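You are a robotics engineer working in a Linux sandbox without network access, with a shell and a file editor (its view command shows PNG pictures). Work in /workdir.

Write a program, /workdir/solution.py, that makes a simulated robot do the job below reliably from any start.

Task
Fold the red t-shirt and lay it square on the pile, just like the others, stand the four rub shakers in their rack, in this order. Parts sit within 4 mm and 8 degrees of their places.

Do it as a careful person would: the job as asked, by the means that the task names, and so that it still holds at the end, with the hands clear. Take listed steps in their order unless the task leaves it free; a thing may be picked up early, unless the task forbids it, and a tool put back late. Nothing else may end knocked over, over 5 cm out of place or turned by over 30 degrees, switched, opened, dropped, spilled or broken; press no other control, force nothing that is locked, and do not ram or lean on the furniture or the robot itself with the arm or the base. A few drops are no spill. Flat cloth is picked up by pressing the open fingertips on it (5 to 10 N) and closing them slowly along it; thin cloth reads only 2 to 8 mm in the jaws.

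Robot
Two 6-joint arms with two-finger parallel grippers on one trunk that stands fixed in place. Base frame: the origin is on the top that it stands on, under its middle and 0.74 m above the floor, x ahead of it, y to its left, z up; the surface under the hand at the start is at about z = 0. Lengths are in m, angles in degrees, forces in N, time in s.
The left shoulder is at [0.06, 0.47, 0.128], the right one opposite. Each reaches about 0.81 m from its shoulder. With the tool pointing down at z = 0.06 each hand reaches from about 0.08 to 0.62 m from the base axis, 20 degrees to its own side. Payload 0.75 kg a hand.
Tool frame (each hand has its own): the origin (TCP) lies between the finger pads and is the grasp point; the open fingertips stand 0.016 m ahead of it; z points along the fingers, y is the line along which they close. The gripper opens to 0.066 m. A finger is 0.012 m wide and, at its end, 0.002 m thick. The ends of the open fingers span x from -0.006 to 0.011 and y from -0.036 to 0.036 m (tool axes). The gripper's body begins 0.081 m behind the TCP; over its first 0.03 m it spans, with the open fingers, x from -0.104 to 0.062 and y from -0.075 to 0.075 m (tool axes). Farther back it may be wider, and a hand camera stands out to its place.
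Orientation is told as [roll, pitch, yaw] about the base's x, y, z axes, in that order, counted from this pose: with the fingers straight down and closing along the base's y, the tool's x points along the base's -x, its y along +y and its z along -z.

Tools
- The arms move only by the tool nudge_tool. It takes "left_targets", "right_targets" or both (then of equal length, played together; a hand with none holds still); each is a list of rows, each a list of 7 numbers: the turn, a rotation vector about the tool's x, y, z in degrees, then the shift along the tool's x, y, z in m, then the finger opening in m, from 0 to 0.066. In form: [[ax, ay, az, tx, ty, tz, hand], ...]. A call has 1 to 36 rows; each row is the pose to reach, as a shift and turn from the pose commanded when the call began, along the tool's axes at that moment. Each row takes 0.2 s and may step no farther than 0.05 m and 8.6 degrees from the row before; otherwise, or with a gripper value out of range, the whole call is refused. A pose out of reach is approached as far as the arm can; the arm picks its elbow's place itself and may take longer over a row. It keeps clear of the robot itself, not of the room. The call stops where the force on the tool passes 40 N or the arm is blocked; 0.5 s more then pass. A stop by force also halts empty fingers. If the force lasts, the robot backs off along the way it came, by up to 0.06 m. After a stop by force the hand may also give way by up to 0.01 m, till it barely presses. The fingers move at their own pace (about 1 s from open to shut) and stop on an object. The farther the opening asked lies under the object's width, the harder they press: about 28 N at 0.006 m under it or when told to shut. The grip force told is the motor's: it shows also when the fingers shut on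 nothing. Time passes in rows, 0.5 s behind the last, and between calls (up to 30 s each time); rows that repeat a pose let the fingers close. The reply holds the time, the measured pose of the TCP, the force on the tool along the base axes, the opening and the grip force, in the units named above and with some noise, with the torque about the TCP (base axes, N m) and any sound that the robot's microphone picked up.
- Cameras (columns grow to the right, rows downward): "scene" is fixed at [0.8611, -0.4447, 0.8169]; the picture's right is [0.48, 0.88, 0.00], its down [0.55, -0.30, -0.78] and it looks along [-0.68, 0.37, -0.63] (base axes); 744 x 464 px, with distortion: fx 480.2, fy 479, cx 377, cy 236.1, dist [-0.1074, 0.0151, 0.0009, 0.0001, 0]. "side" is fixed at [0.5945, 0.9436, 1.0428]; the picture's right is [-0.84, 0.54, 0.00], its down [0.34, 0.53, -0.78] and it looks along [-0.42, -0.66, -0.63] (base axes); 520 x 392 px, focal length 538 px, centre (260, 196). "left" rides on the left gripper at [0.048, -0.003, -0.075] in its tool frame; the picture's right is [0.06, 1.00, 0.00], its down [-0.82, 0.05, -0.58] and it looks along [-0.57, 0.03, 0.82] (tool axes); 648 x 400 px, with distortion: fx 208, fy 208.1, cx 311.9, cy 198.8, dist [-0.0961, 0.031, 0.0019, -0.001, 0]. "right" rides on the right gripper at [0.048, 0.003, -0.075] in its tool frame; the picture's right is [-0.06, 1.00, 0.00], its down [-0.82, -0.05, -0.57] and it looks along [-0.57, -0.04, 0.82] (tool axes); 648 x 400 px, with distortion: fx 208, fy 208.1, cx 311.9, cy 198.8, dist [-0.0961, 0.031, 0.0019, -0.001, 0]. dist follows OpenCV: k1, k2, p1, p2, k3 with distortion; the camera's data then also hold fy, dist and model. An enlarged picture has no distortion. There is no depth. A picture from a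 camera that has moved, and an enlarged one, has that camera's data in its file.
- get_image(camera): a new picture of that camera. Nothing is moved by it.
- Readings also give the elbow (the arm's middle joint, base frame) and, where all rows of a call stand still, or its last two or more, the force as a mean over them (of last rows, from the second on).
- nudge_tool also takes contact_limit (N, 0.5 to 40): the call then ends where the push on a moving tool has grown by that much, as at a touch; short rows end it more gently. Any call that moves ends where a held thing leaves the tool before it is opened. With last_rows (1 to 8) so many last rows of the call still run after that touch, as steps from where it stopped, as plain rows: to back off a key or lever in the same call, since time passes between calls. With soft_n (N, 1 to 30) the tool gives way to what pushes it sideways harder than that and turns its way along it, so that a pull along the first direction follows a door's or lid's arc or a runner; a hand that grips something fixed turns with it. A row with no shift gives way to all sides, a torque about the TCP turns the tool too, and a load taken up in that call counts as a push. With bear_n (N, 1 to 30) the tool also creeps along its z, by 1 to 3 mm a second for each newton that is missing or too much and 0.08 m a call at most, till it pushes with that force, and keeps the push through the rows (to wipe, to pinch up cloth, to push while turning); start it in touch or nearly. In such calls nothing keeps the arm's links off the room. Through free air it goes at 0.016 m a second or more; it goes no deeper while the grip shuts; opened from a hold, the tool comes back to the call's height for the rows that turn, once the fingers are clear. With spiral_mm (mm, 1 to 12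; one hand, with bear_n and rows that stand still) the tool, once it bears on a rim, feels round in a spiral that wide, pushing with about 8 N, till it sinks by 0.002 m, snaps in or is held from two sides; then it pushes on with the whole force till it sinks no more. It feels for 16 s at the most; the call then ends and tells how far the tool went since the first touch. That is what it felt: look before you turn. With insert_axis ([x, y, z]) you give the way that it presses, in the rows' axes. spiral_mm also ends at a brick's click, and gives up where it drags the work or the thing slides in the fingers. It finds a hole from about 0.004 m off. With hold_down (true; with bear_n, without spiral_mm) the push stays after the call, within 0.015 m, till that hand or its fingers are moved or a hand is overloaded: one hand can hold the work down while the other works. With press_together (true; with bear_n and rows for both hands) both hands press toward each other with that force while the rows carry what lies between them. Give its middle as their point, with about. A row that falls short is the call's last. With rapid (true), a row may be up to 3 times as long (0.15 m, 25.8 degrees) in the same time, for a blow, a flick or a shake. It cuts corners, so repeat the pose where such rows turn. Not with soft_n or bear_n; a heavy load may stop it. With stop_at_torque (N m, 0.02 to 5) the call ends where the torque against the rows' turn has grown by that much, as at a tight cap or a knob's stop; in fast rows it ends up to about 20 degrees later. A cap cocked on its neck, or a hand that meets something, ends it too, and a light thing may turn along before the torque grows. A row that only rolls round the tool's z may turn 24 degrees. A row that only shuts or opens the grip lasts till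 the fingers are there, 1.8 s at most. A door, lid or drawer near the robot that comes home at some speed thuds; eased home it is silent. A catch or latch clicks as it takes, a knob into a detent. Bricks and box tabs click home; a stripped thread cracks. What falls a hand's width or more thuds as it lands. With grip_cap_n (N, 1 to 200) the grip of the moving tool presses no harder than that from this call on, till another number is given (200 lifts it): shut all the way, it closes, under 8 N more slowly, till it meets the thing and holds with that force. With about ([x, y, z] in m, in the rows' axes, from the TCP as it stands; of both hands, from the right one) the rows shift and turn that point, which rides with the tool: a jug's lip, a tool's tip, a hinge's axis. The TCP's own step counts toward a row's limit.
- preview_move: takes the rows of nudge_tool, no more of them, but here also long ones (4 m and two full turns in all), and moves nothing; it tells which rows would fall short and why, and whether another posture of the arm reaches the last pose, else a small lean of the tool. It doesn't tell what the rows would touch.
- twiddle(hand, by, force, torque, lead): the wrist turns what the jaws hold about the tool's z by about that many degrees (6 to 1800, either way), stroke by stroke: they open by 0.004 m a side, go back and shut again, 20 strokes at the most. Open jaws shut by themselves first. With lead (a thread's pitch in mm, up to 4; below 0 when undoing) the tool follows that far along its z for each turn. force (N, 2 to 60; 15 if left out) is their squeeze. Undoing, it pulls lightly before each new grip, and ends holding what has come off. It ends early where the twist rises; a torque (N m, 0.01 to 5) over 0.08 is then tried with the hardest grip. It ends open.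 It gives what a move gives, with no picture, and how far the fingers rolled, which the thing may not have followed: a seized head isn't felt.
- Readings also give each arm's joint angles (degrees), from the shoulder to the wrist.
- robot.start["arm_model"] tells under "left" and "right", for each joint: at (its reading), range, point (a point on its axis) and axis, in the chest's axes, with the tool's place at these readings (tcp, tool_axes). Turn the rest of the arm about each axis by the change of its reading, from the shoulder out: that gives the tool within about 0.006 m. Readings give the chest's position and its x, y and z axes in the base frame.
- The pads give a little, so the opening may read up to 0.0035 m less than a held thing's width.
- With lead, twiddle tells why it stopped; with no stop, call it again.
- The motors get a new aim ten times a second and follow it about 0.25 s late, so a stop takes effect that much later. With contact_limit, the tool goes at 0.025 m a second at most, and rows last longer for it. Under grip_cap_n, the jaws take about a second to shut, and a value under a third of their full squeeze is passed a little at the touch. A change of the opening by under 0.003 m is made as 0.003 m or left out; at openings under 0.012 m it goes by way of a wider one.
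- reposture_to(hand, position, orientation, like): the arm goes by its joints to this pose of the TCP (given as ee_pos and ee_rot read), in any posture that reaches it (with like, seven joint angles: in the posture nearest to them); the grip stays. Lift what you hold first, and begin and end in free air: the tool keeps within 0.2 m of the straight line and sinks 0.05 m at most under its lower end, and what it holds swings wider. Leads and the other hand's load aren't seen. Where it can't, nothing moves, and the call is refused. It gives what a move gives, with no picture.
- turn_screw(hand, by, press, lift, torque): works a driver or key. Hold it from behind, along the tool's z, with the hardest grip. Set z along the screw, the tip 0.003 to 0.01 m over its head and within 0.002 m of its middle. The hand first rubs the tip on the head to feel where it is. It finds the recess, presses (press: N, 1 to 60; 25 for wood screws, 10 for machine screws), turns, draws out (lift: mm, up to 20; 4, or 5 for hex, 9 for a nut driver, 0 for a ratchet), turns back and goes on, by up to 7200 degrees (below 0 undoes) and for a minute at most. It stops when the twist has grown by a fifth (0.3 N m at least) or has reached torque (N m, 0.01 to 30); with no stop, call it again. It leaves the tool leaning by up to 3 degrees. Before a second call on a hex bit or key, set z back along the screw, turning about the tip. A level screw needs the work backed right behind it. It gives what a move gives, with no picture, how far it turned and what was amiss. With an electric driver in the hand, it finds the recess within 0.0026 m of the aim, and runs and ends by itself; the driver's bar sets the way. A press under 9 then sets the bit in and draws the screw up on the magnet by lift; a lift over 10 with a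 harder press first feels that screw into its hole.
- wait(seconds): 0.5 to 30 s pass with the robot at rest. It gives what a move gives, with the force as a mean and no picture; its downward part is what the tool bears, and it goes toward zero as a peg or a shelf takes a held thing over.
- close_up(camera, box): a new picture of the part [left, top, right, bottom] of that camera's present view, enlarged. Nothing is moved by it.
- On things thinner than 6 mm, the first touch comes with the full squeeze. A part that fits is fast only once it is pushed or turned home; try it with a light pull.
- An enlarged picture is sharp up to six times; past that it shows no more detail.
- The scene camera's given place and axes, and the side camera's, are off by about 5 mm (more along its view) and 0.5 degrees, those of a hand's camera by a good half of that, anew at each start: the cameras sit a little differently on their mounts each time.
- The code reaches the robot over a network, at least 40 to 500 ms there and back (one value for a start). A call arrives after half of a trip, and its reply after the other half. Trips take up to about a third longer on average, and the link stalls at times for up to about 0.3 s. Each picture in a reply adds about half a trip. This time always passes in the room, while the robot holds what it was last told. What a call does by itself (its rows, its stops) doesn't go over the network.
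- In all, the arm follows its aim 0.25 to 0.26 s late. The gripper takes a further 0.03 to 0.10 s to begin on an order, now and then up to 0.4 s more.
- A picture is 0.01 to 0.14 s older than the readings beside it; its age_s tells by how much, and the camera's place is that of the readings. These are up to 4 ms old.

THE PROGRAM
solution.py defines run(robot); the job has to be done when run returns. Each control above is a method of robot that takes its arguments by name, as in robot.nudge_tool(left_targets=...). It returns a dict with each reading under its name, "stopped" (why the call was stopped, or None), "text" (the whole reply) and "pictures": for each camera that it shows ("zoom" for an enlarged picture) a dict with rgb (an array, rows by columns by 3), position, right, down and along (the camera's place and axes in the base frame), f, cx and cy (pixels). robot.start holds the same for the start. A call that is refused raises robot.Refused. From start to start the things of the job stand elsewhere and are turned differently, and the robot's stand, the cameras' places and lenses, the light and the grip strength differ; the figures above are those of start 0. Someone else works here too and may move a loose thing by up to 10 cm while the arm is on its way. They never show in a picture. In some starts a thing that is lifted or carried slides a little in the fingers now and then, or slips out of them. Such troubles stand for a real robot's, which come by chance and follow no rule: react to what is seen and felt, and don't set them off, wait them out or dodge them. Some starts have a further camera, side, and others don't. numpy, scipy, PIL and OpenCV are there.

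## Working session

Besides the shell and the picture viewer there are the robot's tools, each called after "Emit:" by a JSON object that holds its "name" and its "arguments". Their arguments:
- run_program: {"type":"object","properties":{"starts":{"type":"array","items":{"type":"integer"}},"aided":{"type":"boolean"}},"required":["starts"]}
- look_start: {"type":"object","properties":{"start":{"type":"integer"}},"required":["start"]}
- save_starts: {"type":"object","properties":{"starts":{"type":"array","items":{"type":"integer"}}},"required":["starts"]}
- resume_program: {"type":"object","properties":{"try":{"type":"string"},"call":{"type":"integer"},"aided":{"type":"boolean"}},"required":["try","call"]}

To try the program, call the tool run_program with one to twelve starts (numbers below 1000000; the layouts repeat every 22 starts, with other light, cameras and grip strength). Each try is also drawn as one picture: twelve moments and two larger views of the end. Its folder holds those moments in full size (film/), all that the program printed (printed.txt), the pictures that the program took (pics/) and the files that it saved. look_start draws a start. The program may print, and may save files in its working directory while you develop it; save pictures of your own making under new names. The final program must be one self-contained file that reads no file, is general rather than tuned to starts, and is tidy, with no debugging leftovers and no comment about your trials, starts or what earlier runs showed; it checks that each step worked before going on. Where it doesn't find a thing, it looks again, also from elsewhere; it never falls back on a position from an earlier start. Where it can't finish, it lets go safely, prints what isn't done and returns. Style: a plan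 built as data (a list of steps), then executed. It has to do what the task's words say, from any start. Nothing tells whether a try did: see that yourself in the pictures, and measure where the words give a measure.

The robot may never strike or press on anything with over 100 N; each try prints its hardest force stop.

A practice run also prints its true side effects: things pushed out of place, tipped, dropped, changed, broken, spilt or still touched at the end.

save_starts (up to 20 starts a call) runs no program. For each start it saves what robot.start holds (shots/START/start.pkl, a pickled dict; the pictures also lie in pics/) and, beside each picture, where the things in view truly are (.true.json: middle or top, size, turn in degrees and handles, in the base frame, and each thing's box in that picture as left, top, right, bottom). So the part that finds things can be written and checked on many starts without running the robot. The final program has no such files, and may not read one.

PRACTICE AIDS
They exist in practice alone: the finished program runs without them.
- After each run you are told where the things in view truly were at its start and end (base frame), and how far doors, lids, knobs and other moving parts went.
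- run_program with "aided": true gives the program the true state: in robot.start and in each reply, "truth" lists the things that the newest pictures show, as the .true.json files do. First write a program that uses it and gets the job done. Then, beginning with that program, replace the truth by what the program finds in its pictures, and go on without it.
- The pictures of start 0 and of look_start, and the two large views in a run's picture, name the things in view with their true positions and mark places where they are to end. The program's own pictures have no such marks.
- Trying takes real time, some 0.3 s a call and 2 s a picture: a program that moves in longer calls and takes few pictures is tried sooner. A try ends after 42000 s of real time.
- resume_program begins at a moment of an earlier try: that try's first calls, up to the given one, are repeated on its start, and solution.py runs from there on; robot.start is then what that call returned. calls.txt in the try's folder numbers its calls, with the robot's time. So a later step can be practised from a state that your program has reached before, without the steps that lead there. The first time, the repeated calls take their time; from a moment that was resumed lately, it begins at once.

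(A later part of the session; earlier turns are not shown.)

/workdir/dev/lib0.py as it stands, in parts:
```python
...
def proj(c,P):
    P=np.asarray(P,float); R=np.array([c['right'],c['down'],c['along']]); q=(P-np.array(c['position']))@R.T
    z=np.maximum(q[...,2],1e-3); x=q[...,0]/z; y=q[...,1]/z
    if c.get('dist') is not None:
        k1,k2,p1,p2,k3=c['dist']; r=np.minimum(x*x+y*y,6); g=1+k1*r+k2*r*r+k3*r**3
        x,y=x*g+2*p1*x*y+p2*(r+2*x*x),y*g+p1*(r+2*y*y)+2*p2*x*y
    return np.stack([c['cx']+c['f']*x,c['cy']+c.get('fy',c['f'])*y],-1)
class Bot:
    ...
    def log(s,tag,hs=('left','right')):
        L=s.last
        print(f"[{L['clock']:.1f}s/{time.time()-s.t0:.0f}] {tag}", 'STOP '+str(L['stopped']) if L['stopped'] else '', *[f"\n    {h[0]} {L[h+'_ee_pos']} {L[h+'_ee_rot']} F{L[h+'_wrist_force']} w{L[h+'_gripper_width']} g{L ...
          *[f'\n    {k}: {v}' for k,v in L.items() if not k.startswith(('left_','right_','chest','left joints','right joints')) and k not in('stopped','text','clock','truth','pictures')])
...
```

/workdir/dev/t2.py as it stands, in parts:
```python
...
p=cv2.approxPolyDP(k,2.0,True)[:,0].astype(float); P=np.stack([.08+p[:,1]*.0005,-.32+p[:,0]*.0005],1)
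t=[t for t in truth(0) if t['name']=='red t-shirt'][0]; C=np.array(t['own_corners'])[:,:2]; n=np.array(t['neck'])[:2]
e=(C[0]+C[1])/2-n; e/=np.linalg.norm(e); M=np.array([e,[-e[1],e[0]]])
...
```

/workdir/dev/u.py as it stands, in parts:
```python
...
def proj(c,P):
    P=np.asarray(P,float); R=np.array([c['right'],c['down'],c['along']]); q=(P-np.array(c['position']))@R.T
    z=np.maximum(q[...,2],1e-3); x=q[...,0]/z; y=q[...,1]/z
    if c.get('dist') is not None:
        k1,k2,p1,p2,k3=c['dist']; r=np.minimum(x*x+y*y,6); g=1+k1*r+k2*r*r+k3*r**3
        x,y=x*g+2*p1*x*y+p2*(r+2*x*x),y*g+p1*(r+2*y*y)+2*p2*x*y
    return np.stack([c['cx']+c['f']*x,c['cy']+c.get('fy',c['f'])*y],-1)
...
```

View /tmp/a.png

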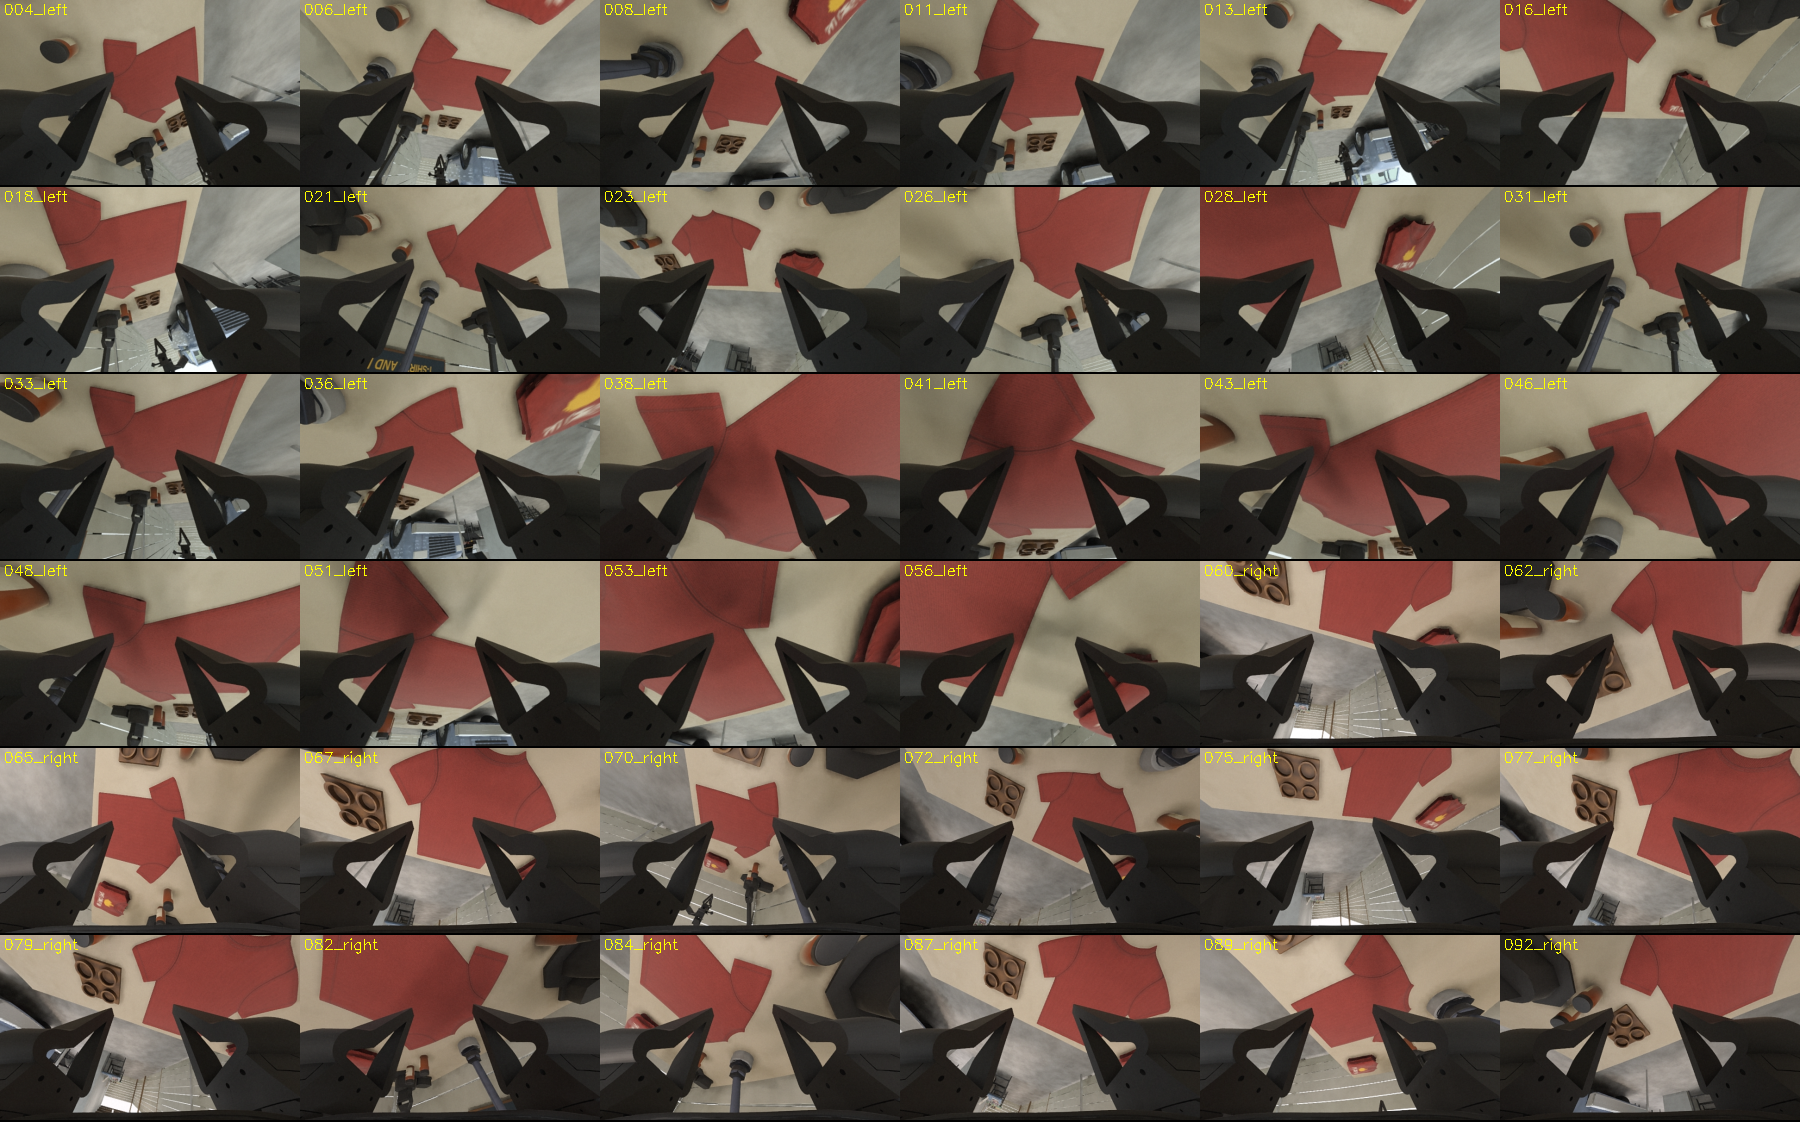

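```bash
cd /workdir/dev; cat > cal.py <<'E'
from u import *
from scipy.optimize import least_squares
HALF=[(0,0),(-.002,.022),(-.007,.039),(-.013,.049),(-.003,.056),(.023,.121),(.036,.147),(.056,.186),(.079,.228),(.087,.2335),(.166,.186),(.152,.150),(.385,.1505)]
def poly(half): h=np.array(half); return np.vstack([h,(h*[1,-1])[:0:-1]])
def sdist(Q,poly):
    A=poly; B=np.roll(poly,-1,0); d=B-A; L=(d*d).sum(1)
    t=np.clip(((Q[:,None]-A)*d).sum(2)/L,0,1); D=Q[:,None]-A-t[...,None]*d; k=(D*D).sum(2).argmin(1); i=np.arange(len(Q))
    n=np.stack([-d[:,1],d[:,0]],1)/np.sqrt(L)[:,None]; e=D[i,k]
    return np.linalg.norm(e,axis=1)*np.sign((e*n[k]).sum(1)),n[k],k
def rays(c,uv):
    K=np.array([[c['f'],0,c['cx']],[0,c.get('fy',c['f']),c['cy']],[0,0,1.]]); d=np.array(c.get('dist') if c.get('dist') is not None else [0]*5,float)
    p=cv2.undistortPointsIter(np.array(uv,float).reshape(-1,1,2),K,d,None,None,(3,30,1e-6))[:,0] if hasattr(cv2,'undistortPointsIter') else cv2.undistortPoints(np.array(uv,float).reshape(-1,1,2),K,d,criteria=(3,30,1e-6))[:,0]
    return np.c_[p,np.ones(len(p))]
def edges(c,off=.5):
    a=cv2.GaussianBlur(c['rgb'].astype(np.float32),(0,0),.8)+2
    rg=np.log(a[...,0]/a[...,1]); bg=np.log(a[...,2]/a[...,1])
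    m=((rg>.36)&(bg>-.27)&(a[...,0]>45)).astype(np.uint8); m=cv2.morphologyEx(m,cv2.MORPH_OPEN,np.ones((3,3)))
    cs,_=cv2.findContours(m,cv2.RETR_EXTERNAL,cv2.CHAIN_APPROX_NONE); cs=[k[:,0] for k in cs if len(k)>40]
    p=np.vstack(cs)[::2].astype(np.float32); s=cv2.GaussianBlur(m.astype(np.float32),(0,0),1.5); gy,gx=np.gradient(s)
    i=p.astype(int); n=-np.stack([gx[i[:,1],i[:,0]],gy[i[:,1],i[:,0]]],1); n/=np.linalg.norm(n,axis=1)[:,None]+1e-6
    t=np.arange(-4,4.01,.5,dtype=np.float32); q=(p[:,None]+t[None,:,None]*n[:,None]).astype(np.float32)
    v=cv2.remap(a,q[...,0],q[...,1],cv2.INTER_LINEAR); red=v[...,0]-v[...,1]
    H,W=m.shape; ok=(q.min(1)>1).all(1)&(q[...,0].max(1)<W-2)&(q[...,1].max(1)<H-2)&(v[:,-1,1]>1.45*v[:,0,1])&(np.log(v[:,-1,0]/v[:,-1,1])<.25)&(np.log(v[:,0,0]/v[:,0,1])>.45)
    g=v[...,1]; w=np.clip((g-g[:,:1])/(g[:,-1:]-g[:,:1]+1e-3),0,1); w=np.clip((red-red[:,-1:])/(red[:,:1]-red[:,-1:]+1e-3),0,1)
    d=-4.25+w.sum(1)*.5
    return (p+d[:,None]*n)[ok]+off
def camR(c): return Rot.from_matrix(np.array([c['right'],c['down'],c['along']]).T).as_matrix()
def sframe(t):
    C=np.array(t['own_corners'])[:,:2]; n=np.array(t['neck'])[:2]; src=np.array([[.385,.1505],[.385,-.1505],[.079,-.23],[.079,.23],[0,0]]); dst=np.vstack([C,n])
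    a=src-src.mean(0); b=dst-dst.mean(0); th=np.arctan2((a[:,0]*b[:,1]-a[:,1]*b[:,0]).sum(),(a*b).sum()); M=np.array([[np.cos(th),np.sin(th)],[-np.sin(th),np.cos(th)]])
    return dst.mean(0)-src.mean(0)@M,M
def hit(p,R,r,z=.003):
    d=r@R.T; t=(z-p[2])/np.minimum(d[:,2],-.05); return p+d*t[:,None],t
def fit(c,t,PL):
    o,M=sframe(t); r=rays(c,edges(c)); p0=np.array(c['position']); Rc=camR(c)
    Q,tt=hit(p0,Rc,r); d=sdist((Q[:,:2]-o)@M.T,PL)[0]; r=r[(d<.03+.15*tt)&(tt<.7)]
    def pose(x): return p0+x[:3],Rot.from_rotvec(x[3:]).as_matrix()@Rc
    def res(x):
        p,R=pose(x); Q,tt=hit(p,R,r); d,n,_=sdist((Q[:,:2]-o)@M.T,PL); n=n@M
        v=(Q-p); pl=np.hypot(1,(v[:,:2]*n).sum(1)/v[:,2])
        return np.r_[d/pl/tt*c['f'],x[:3]/.03,x[3:]/.2]
    x=np.zeros(6)
    for s in (15,5,1.5,.7): sol=least_squares(res,x,loss='cauchy',f_scale=s,x_scale=[.01]*3+[.03]*3); x=sol.x
    e=res(x)[:-6]; cov=np.linalg.inv(sol.jac.T@sol.jac)
    p,R=pose(x); Q,tt=hit(p,R,r)
    return dict(x=x,p=p,R=R,n=len(r),inl=(abs(e)<1.5).mean(),rms=np.median(abs(e)),sd=np.sqrt(np.diag(cov)),cov=cov,uv=(Q[:,:2]-o)@M.T,tt=tt,r=r)
if __name__=='__main__':
    out={}
    for f in sorted(glob.glob('/workdir/runs/006*/cal.pkl')):
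        d=pickle.load(open(f,'rb')); L=[]
        for e in d['data']:
            s=fit(e['cam'],d['shirt'],poly(HALF)); e['cam'].pop('rgb'); L.append({**e,**s})
        out[f.split('/')[-2]]=dict(L=L,model=d['model'],shirt=d['shirt'])
    pickle.dump(out,open('fit.pkl','wb'))
    for e in out['006_start2']['L'][:26]: print(e['h'][0],e['n'],round(e['inl'],2),round(e['rms'],2),(e['x'][:3]*1000).round(1),np.degrees(e['x'][3:]).round(1),(e['sd'][:3]*1000).round(1),e['read'][e['h']+'_joint angles'])
E
time python3 cal.py
```

```text
l 299 0.92 0.44 [ -1.6   6.8 -11.4] [-0.3  1.3  2. ] [1.6 1.3 1.8] [69.2, -5.1, 0.0, 91.6, -14.1, 81.7, -46.0]
l 246 0.93 0.38 [-6.9  3.7 -9.4] [-0.7  1.3  1.7] [0.6 0.7 1.8] [46.5, -10.0, 0.0, 95.6, 11.2, 86.4, -38.2]
l 244 0.91 0.36 [ -0.6  16.9 -20.1] [-1.3  0.5  1.1] [1.7 2.2 2.5] [77.2, 12.0, 0.0, 66.3, -10.4, 106.8, 5.3]
l 337 0.89 0.58 [-14.5  13.4 -16.8] [-1.1 -1.1  1.3] [1.9 1.  1.3] [66.3, 18.6, 0.0, 67.2, -10.2, 92.2, -20.4]
l 244 0.95 0.36 [ -5.    4.4 -13. ] [-0.5  1.4  1.7] [2.  1.2 2.7] [60.0, -18.3, 0.0, 94.4, -4.4, 85.1, -26.6]
l 237 0.96 0.37 [-10.9  12.9 -14.6] [-1.1 -0.4  0.9] [2.1 1.7 1.7] [60.4, 18.9, 0.0, 57.5, 2.1, 112.8, 67.1]
l 387 0.9 0.32 [ -8.7   7.3 -11.6] [-0.8  0.6  2. ] [1.1 0.5 0.6] [54.8, 2.4, 0.0, 91.1, -2.2, 63.3, -47.6]
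l 289 1.0 0.38 [-3.8  7.7 -8.7] [-0.4  1.2  1.4] [1.7 1.  1.2] [53.0, 3.7, 0.0, 74.2, 4.8, 100.6, -85.3]
l 247 1.0 0.53 [-2.  -5.4 -2.7] [1.4 1.6 1. ] [2.5 3.4 3.2] [64.1, -10.9, 0.0, 75.8, 3.6, 103.6, 55.2]
l 298 0.32 2.54 [-5.7  9.7  0.5] [ 0.1 -0.4  1.5] [26.9 23.3 21.5] [76.1, 6.6, 0.0, 84.2, -6.3, 79.2, -38.9]
l 185 0.98 0.18 [ -3.9  12.1 -16.3] [-1.  -0.5  1.6] [1.3 1.3 0. ] [70.9, 28.5, 0.0, 60.8, -19.1, 103.7, 56.8]
l 341 0.12 6.44 [0. 0. 0.] [ 0. -0. -0.] [23.7 21.3 15.7] [64.6, -4.9, 0.0, 93.9, 0.6, 82.0, -62.1]
l 412 0.96 0.59 [-5.9  4.3 -6. ] [-0.3  1.2  1.7] [1.6 0.7 0.9] [46.0, 6.7, 0.0, 89.8, 16.8, 75.1, -70.6]
l 284 0.87 0.52 [ 2.4  3.8 -9.2] [0.1 1.5 1.8] [0.8 1.  1.2] [76.0, -4.0, 0.0, 103.4, -13.7, 70.9, 27.0]
l 410 0.89 0.42 [-0.5  8.3 -6.3] [0.  0.9 2.7] [0.3 0.2 0.2] [66.9, 27.4, 0.0, 84.9, -10.9, 69.7, -56.3]
l 339 0.81 0.32 [ 1.7  5.2 -8.1] [0.  1.2 2.4] [0.3 0.3 0.3] [69.2, 18.1, 0.0, 100.1, -7.3, 58.5, -4.2]
l 369 0.96 0.18 [-2.9  5.9 -4.7] [-0.   1.3  2.2] [0.4 0.3 0.6] [54.3, 26.6, 0.0, 86.2, 6.6, 71.9, -69.9]
l 302 0.99 0.31 [ 0.5  7.3 -7.1] [0.1 1.2 2.4] [0.7 0.3 0.6] [66.2, 19.1, 0.0, 93.2, -8.3, 71.1, -69.7]
l 452 0.95 0.32 [-3.6  4.2 -5.9] [-0.2  1.4  2.1] [0.4 0.2 0.3] [51.0, 16.9, 0.0, 95.2, 13.6, 68.1, -66.3]
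l 246 0.73 1.04 [-4.1  1.6 -7.7] [0.4 0.5 1.7] [1.2 0.4 0.5] [57.0, 12.6, 0.0, 107.5, 0.7, 50.4, -18.5]
l 294 0.12 7.45 [-0.  0.  0.] [-0.  0. -0.] [18.9 11.  25. ] [60.2, 18.0, 0.0, 96.0, 0.6, 65.4, 26.3]
l 250 0.99 0.15 [-5.5 -2.4 -4.5] [1.3 0.1 2. ] [0.9 1.4 0.6] [47.2, 26.8, 0.0, 83.8, 8.0, 74.5, 66.8]
r 255 0.86 0.25 [-5.8 -4.2 -4.7] [-1.8 -3.1 -2.5] [1.6 3.5 2.2] [67.0, 0.3, 0.0, 79.8, -13.4, 88.7, 41.0]
r 284 0.84 0.3 [-3.6 -1.6 -5.6] [-3.3 -0.1 -0.5] [1.2 0.6 0.9] [28.4, -5.4, 0.0, 109.6, 24.0, 81.0, 36.0]
r 269 0.94 0.33 [-15.4 -16.7  -2.8] [-0.1 -4.4 -3.2] [2.9 2.6 2. ] [71.4, 12.3, 0.0, 60.9, -18.2, 115.2, -41.1]
r 359 0.02 14.88 [-0.4 -0.1 -0.4] [ 0.4 -0.2 -0.3] [19.8 27.5 25.8] [68.3, 4.1, 0.0, 91.0, -4.4, 84.7, 47.9]/workdir/dev/cal.py:23: RuntimeWarning: invalid value encountered in divide
  H,W=m.shape; ok=(q.min(1)>1).all(1)&(q[...,0].max(1)<W-2)&(q[...,1].max(1)<H-2)&(v[:,-1,1]>1.45*v[:,0,1])&(np.log(v[:,-1,0]/v[:,-1,1])<.25)&(np.log(v[:,0,0]/v[:,0,1])>.45)

real	1m8.827s
user	1m7.537s
sys	0m0.838s
```

```bash
cd /workdir/dev; python3 - <<'E'
s=open('cal.py').read()
a=s.index('    def pose(x)'); b=s.index("if __name__")
s=s[:a]+'''    x=np.zeros(6); Pr=np.diag(1/np.array([.03]*3+[.2]*3)**2)
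    for s in (30,20,15,10,7,5,3,2,1.5,1,1,1,1,1):
        p,R=p0+x[:3],Rot.from_rotvec(x[3:]).as_matrix()@Rc
        Q,tt=hit(p,R,r); d,n,_=sdist((Q[:,:2]-o)@M.T,PL); n=n@M; v=Q-p
        N=np.c_[n,-(v[:,:2]*n).sum(1)/v[:,2]]; k=c['f']/np.linalg.norm(N,axis=1)/tt
        J=np.c_[N,np.cross(v,N)]*k[:,None]; e=d*k; w=1/(1+(e/s)**2)**2/s**2
        H=J.T@(J*w[:,None])+Pr*10; x=x-np.linalg.solve(H,J.T@(w*e)+10*Pr@x)
    cov=np.linalg.inv(H-Pr*9.9)
    return dict(x=x,p=p,R=R,n=len(r),inl=(abs(e)<1.5).mean(),rms=np.median(abs(e)),sd=np.sqrt(np.diag(cov)),cov=cov,uv=(Q[:,:2]-o)@M.T,tt=tt,r=r,e=e)
'''+s[b:]
s=s.replace("[:26]: print","[:0]: print")+'''
    A=[e for o in out.values() for e in o['L']]; print(np.percentile([e['inl'] for e in A],[0,5,20,50]))
    uv=np.vstack([e['uv'][(abs(e['e'])<3)&(e['tt']<.3)] for e in A if e['inl']>.7]); uv[:,1]=abs(uv[:,1])
    im=np.full((700,1100,3),255,np.uint8); T=lambda p:np.int32(np.round((p+[.03,.02])*2500))
    for p in T(uv): cv2.circle(im,tuple(map(int,p)),0,(0,0,200))
    cv2.polylines(im,[T(np.array(HALF))],False,(0,160,0)); cv2.imwrite('/tmp/a.png',im)
'''
open('cal.py','w').write(s)
E
time python3 cal.py 2>/dev/null
cat > reg.py <<'E'
from u import *
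out=pickle.load(open('fit.pkl','rb'))
IDX=[0,1,3,4,5,6]
def chain(m,q):
    R=np.eye(3); t=np.array([0,0,.128]); P=[];A=[]
    for j in IDX:
        a=R@np.array(m['axis'][j]); a/=np.linalg.norm(a); p=R@np.array(m['point'][j])+t; P.append(p);A.append(a)
        Q=Rot.from_rotvec(a*np.radians(q[j]-m['at'][j])).as_matrix(); R=Q@R; t=Q@(t-p)+p
    return np.array(P),np.array(A),R@np.array(m['tcp'])+t,R@np.array(m['tool_axes']).T
def feats(m,e,kinds):
    h=e['h']; q=np.array(e['read'][h+'_joint angles']); P,A,tcp,Rt=chain(m,q); c=np.array(e['cam']['position'])
    J=np.array([np.r_[np.cross(a,c-p),a] for p,a in zip(P,A)]); F=[];S=[];N=[]
    ms=[(.8,(P[1]+P[2])/2,1),(.7,(P[2]+P[4])/2,2),(.2,P[4],4),(.7,tcp+Rt@[-.015,0,-.11],5)]
    tau=np.array([sum(mm*9.8*np.cross(x-P[j],[0,0,-1])@A[j] for mm,x,k in ms if k>=j) for j in range(6)])
    qq=np.radians(q[IDX])
    for j in range(6):
        F.append(J[j]);S.append(np.radians(3));N.append(f'o{j}')
    for k in range(3): F.append(np.r_[Rt[:,k],0,0,0]);S.append(.002);N.append(f'mt{k}')
    for k in range(3): F.append(np.r_[0,0,0,Rt[:,k]]);S.append(np.radians(3 if 'bigmount' in kinds else .3));N.append(f'mr{k}')
    if 'tau' in kinds:
        for j in (1,2,3,4): F.append(J[j]*tau[j]);S.append(np.radians([0,.3,.5,2,2][j]));N.append(f't{j}')
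    if 'sgn' in kinds:
        for j in (3,4): F.append(J[j]*np.tanh(tau[j]/.03));S.append(np.radians(1));N.append(f's{j}')
    if 'lin' in kinds:
        for j in range(6): F.append(J[j]*(qq[j]-[1,0,1.5,0,1.5,0][j]));S.append(np.radians(1));N.append(f'l{j}')
    if 'sin' in kinds:
        for j in range(6):
            for f in (np.sin,np.cos): F.append(J[j]*f(qq[j]));S.append(np.radians(1));N.append(f'{f.__name__}{j}')
    if 'sin2' in kinds:
        for j in range(6):
            for f in (np.sin,np.cos): F.append(J[j]*f(2*qq[j]));S.append(np.radians(.5));N.append(f'{f.__name__}2{j}')
    return np.array(F).T,np.array(S),N
def fitarm(o,h,kinds,show=False):
    L=[e for e in o['L'] if e['h']==h and e['inl']>.7]; Fs=[feats(o['model'][h],e,kinds) for e in L]; S=Fs[0][1]
    W=[np.linalg.inv(e['cov']*2+np.diag([.0007**2]*3+[.002**2]*3)) for e in L]
    H=[F[0].T@w@F[0] for F,w in zip(Fs,W)]; g=[F[0].T@w@e['x'] for F,w,e in zip(Fs,W,L)]; Ht=sum(H)+np.diag(1/S**2); gt=sum(g)
    th=np.linalg.solve(Ht,gt); res=[]
    for i,e in enumerate(L):
        r=e['x']-Fs[i][0]@np.linalg.solve(Ht-H[i],gt-g[i]); res.append([r@W[i]@r,*r])
    return th,Fs[0][2],np.array(res)
if __name__=='__main__':
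  for kinds in ([],['bigmount'],['tau'],['tau','bigmount'],['tau','sgn'],['tau','sgn','bigmount'],['tau','lin'],['tau','sin'],['tau','sin','bigmount'],['tau','sin','sin2']):
    R=np.vstack([fitarm(o,h,kinds)[2] for o in out.values() for h in('left','right')])
    print(kinds,np.percentile(R[:,0],[50,90]).round(1),(np.median(abs(R[:,1:4]),0)*1480).round(1),(np.degrees(np.median(abs(R[:,4:]),0))*1.48).round(2))
E
python3 reg.py
```

```text
[0.6449 0.7508 0.8213 0.9019]
[] [23.9 66.9] [3.5 3.2 2.9] [0.58 0.65 0.27]
['bigmount'] [23.8 67.3] [3.5 3.2 2.9] [0.58 0.65 0.27]
['tau'] [23.7 63.1] [3.3 3.2 2.6] [0.67 0.63 0.26]
['tau', 'bigmount'] [23.7 63.3] [3.3 3.2 2.6] [0.68 0.63 0.26]
['tau', 'sgn'] [24.  63.4] [3.4 3.4 2.6] [0.68 0.61 0.27]
['tau', 'sgn', 'bigmount'] [23.8 63.4] [3.4 3.4 2.6] [0.68 0.61 0.27]
['tau', 'lin'] [24.1 62.8] [3.3 3.2 2.5] [0.69 0.65 0.28]
['tau', 'sin'] [23.9 58. ] [3.3 3.1 2.5] [0.69 0.63 0.27]
['tau', 'sin', 'bigmount'] [24. 58.] [3.3 3.1 2.6] [0.69 0.63 0.27]
['tau', 'sin', 'sin2'] [25.  63.9] [3.2 3.  2.6] [0.7  0.62 0.28]
real	0m9.144s
user	0m8.797s
sys	0m0.624s
```

View /tmp/a.png

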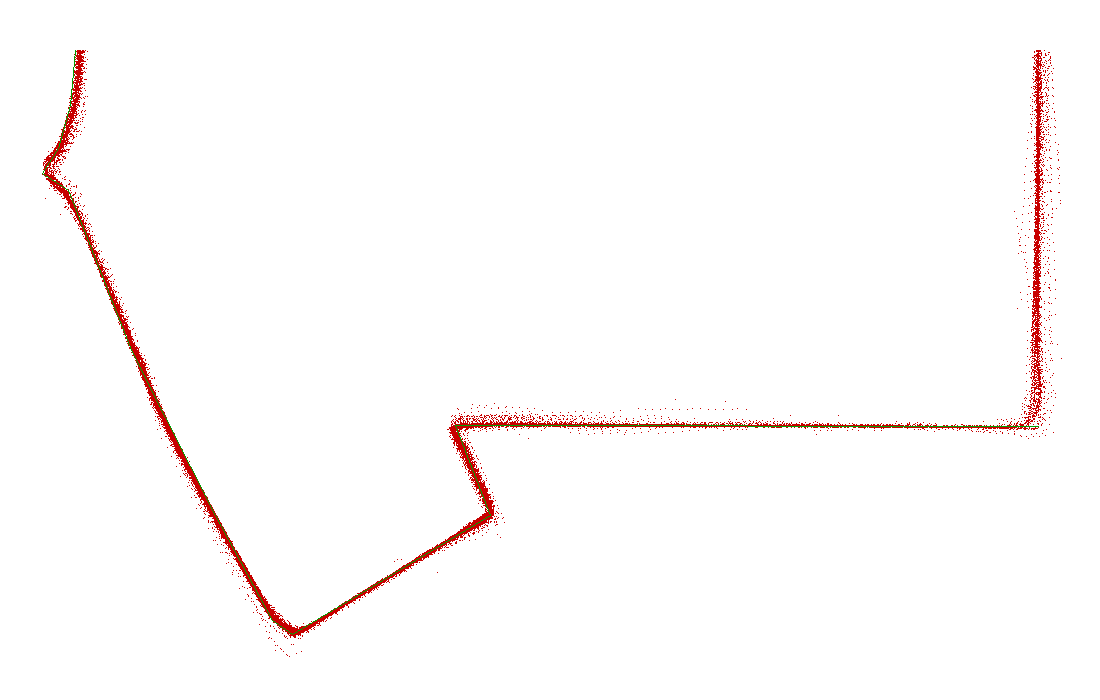

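```bash
cd /workdir/dev; cat > reg2.py <<'E'
from reg import *
import cal
H2=[(.0015,0),(.0005,.015),(-.002,.027),(-.006,.038),(-.0125,.046),(-.012,.051),(-.002,.060),(.023,.121),(.036,.147),(.056,.186),(.074,.221),(.080,.229),(.088,.233),(.1665,.186),(.151,.150),(.385,.1505)]
PL=cal.poly(H2)
def lin(o,e,x,z=.003):
    oo,M=cal.sframe(o['shirt']); c=e['cam']; p=np.array(c['position'])+x[:3]; R=Rot.from_rotvec(x[3:]).as_matrix()@cal.camR(c)
    Q,tt=cal.hit(p,R,e['r'],z); d,n,_=cal.sdist((Q[:,:2]-oo)@M.T,PL); n=n@M; v=Q-p
    N=np.c_[n,-(v[:,:2]*n).sum(1)/v[:,2]]; Nc=N@R; k=c['f']/np.linalg.norm(Nc[:,:2],axis=1)/tt
    nn=Nc[:,:2]/np.linalg.norm(Nc[:,:2],axis=1)[:,None]; rr=(e['r'][:,:2]*nn).sum(1); r2=(e['r'][:,:2]**2).sum(1)
    X=np.c_[np.ones(len(d)),nn,rr,rr*r2,k*.001,k*.001*np.maximum(N[:,2],0),k*.001*np.minimum(N[:,2],0)]
    return d*k,np.c_[N,np.cross(v,N)]*k[:,None],X
def bundle(o,h,kinds,free=0,sx=1):
    L=[e for e in o['L'] if e['h']==h]; Fs=[feats(o['model'][h],e,kinds) for e in L]; S=Fs[0][1]; n=len(S); SX=np.array([1,1,1,2,2,1,2,2.])*sx
    th=np.r_[fitarm(o,h,kinds)[0],np.zeros(8)]; Pr=np.diag(1/np.r_[S,SX]**2)
    for s in (4,2,1,1):
        H=Pr*10;g=10*Pr@th; E=[]
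        for e,F in zip(L,Fs):
            r,J,X=lin(o,e,F[0]@th[:n]); r=r+X@th[n:]; J=np.c_[J@F[0],X]; w=1/(1+(r/s)**2)/s**2; H=H+J.T@(J*w[:,None]); g=g+J.T@(w*r); E.append(np.median(abs(r)))
        th=th-np.linalg.solve(H,g)
    return th,Fs[0][2],np.array(E)
if __name__=='__main__':
  for kinds in ([],['tau'],['tau','sgn'],['tau','sin'],['tau','sin','sin2']):
    R=[bundle(o,h,kinds) for o in out.values() for h in('left','right')]
    print(kinds,np.percentile([r[2] for r in R],[10,50,90,99]).round(2),np.mean([r[0][-8:] for r in R],0).round(2),np.std([r[0][-8:] for r in R],0).round(2))
    if kinds==['tau']:
        print(R[0][1])
        for r in R: print(np.r_[np.degrees(r[0][:6]),r[0][6:9]*1000,np.degrees(r[0][9:-8])].round(1))
        print(np.mean([r[2] for r in R[::2]],0).round(1))
E
time python3 reg2.py
```

```text
[] [0.5  0.74 1.23 2.41] [ 1.   -0.24 -0.75 -0.48  0.55 -1.93 -0.71 -0.93] [0.34 0.54 0.7  1.08 0.36 0.45 1.71 1.17]
['tau'] [0.47 0.74 1.23 2.48] [ 0.97 -0.23 -0.7  -0.46  0.49 -1.87 -0.24 -0.47] [0.32 0.48 0.52 0.73 0.42 0.42 1.63 1.31]
['o0', 'o1', 'o2', 'o3', 'o4', 'o5', 'mt0', 'mt1', 'mt2', 'mr0', 'mr1', 'mr2', 't1', 't2', 't3', 't4']
[ 1.1  0.9 -0.6 -4.3  1.3  1.2  0.9  1.1  7.3 -0.2  0.3 -0.  -0.1 -0.  -0.1  0. ]
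[ 1.2  0.4 -0.4 -1.9 -0.9  1.2 -0.9  0.1  1.2  0.2 -0.1 -0.  -0.   0.1 -0.4 -0.2]
[-0.5 -0.5 -0.1  0.4  0.7  1.7  0.6 -0.4  1.1 -0.1  0.3 -0.   0.   0.1  0.6  0.8]
[ 0.6 -0.9  2.  -0.  -0.8 -4.1  0.3 -0.9  1.5  0.2 -0.3 -0.   0.  -0.4  0.5  0.9]
[-1.  -0.5  0.3  1.4  1.   0.9  0.7 -0.7  5.  -0.1  0.2  0.   0.  -0.   0.3  0.7]
[ 0.4  1.6 -1.6 -3.1  2.2  2.5  0.5  1.8 -1.3  0.2 -0.2 -0.  -0.1  0.1 -0.6  0.1]
[ 0.5 -0.6 -0.2 -0.7  0.1  1.1 -2.6 -1.   3.4 -0.2  0.2  0.   0.   0.1  1.   0.3]
[ 1.6 -1.8  2.9 -0.2 -3.2  3.6 -2.5  0.8  4.6  0.2 -0.4  0.   0.1 -0.5  1.   1.1]
[-0.9 -0.6  0.1  1.3  0.9  1.1 -2.9 -2.3  5.9  0.2  0.1  0.   0.   0.1  0.   0.3]
[ 0.4  1.8 -1.6 -3.1  2.2  2.7 -0.4  1.   1.2  0.   0.1  0.  -0.1  0.1 -1.1 -0.2]
[ 1.7 -0.1  0.1 -3.5 -1.4  2.5  0.5 -0.1  2.9 -0.1  0.  -0.  -0.   0.1  0.1 -0.2]
[-2.  -0.9  0.7  5.1  0.6 -1.6 -2.7 -1.3  5.  -0.   0.1  0.  -0.   0.  -0.8 -0.6]
[ 1.8  0.1 -0.1 -4.1 -0.1  0.7  3.4  2.1  2.4 -0.   0.1 -0.1 -0.  -0.1  0.6  0.4]
[ 1.2 -2.8  2.7  0.1 -3.1  1.1 -1.4 -0.1  3.7  0.3 -0.1  0.   0.2 -0.2  0.9  1.1]
[ 1.7  0.1  0.2 -3.6 -1.4  2.3 -1.2 -0.5  3.9 -0.1 -0.  -0.  -0.   0.1 -0.2 -0.5]
[-2.1 -0.8  0.8  5.1  0.5 -1.5 -0.6 -4.6  6.8 -0.3  0.1  0.1 -0.  -0.  -1.1 -0.6]
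[0.6 0.6 0.6 0.9 0.5 0.7 0.9 0.5 0.6 0.9 0.8 0.6 0.7 0.7 1.  0.9 0.6 0.7 0.7 1.1 0.8 0.7]
['tau', 'sgn'] [0.45 0.72 1.2  2.24] [ 1.01 -0.25 -0.81 -0.49  0.41 -1.86 -0.41 -0.69] [0.33 0.47 0.54 0.67 0.42 0.41 1.72 1.2 ]
['tau', 'sin'] [0.4  0.7  1.08 2.  ] [ 1.42 -0.33 -0.12  0.04  0.63 -1.7  -1.7  -1.52] [0.37 0.44 0.35 0.69 0.51 0.34 1.34 1.17]
['tau', 'sin', 'sin2'] [0.4  0.69 1.05 1.89] [ 1.44 -0.36 -0.15  0.01  0.57 -1.68 -1.77 -1.59] [0.4  0.47 0.33 0.68 0.48 0.33 1.31 1.12]
real	0m17.267s
user	0m19.744s
sys	0m0.168s
```

```bash
cd /workdir/dev; cat > t3.py <<'E'
from reg2 import *
o=out['006_start2']; h='left'; th,N,E=bundle(o,h,[]); d=pickle.load(open('/workdir/runs/006_start2/cal.pkl','rb'))
ims=[]
for i in (0,6,14,18):
    e=o['L'][i]; c=dict(d['data'][i]['cam']); x=feats(o['model'][h],e,[])[0]@th[:-8]; uv=cal.edges(c)
    R=Rot.from_rotvec(x[3:]).as_matrix()@cal.camR(c); c.update(position=np.array(c['position'])+x[:3],right=R[:,0],down=R[:,1],along=R[:,2])
    oo,M=cal.sframe(o['shirt']); P=np.vstack([np.linspace(a,b,20) for a,b in zip(PL,np.roll(PL,-1,0))])@M+oo
    im=cv2.resize(c['rgb'][:,:,::-1],None,fx=3,fy=3,interpolation=cv2.INTER_NEAREST)
    for p in proj(c,np.c_[P,P[:,0]*0+.003]): cv2.circle(im,(int(p[0]*3),int(p[1]*3)),1,(0,255,0),-1)
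    for p in uv: cv2.circle(im,(int(p[0]*3),int(p[1]*3)),1,(255,0,0),-1)
    ims.append(im[100:850,450:1350])
cv2.imwrite('/tmp/a.png',np.vstack([np.hstack(ims[:2]),np.hstack(ims[2:])]))
E
python3 t3.py 2>/dev/null
```

```text
(no output)
```

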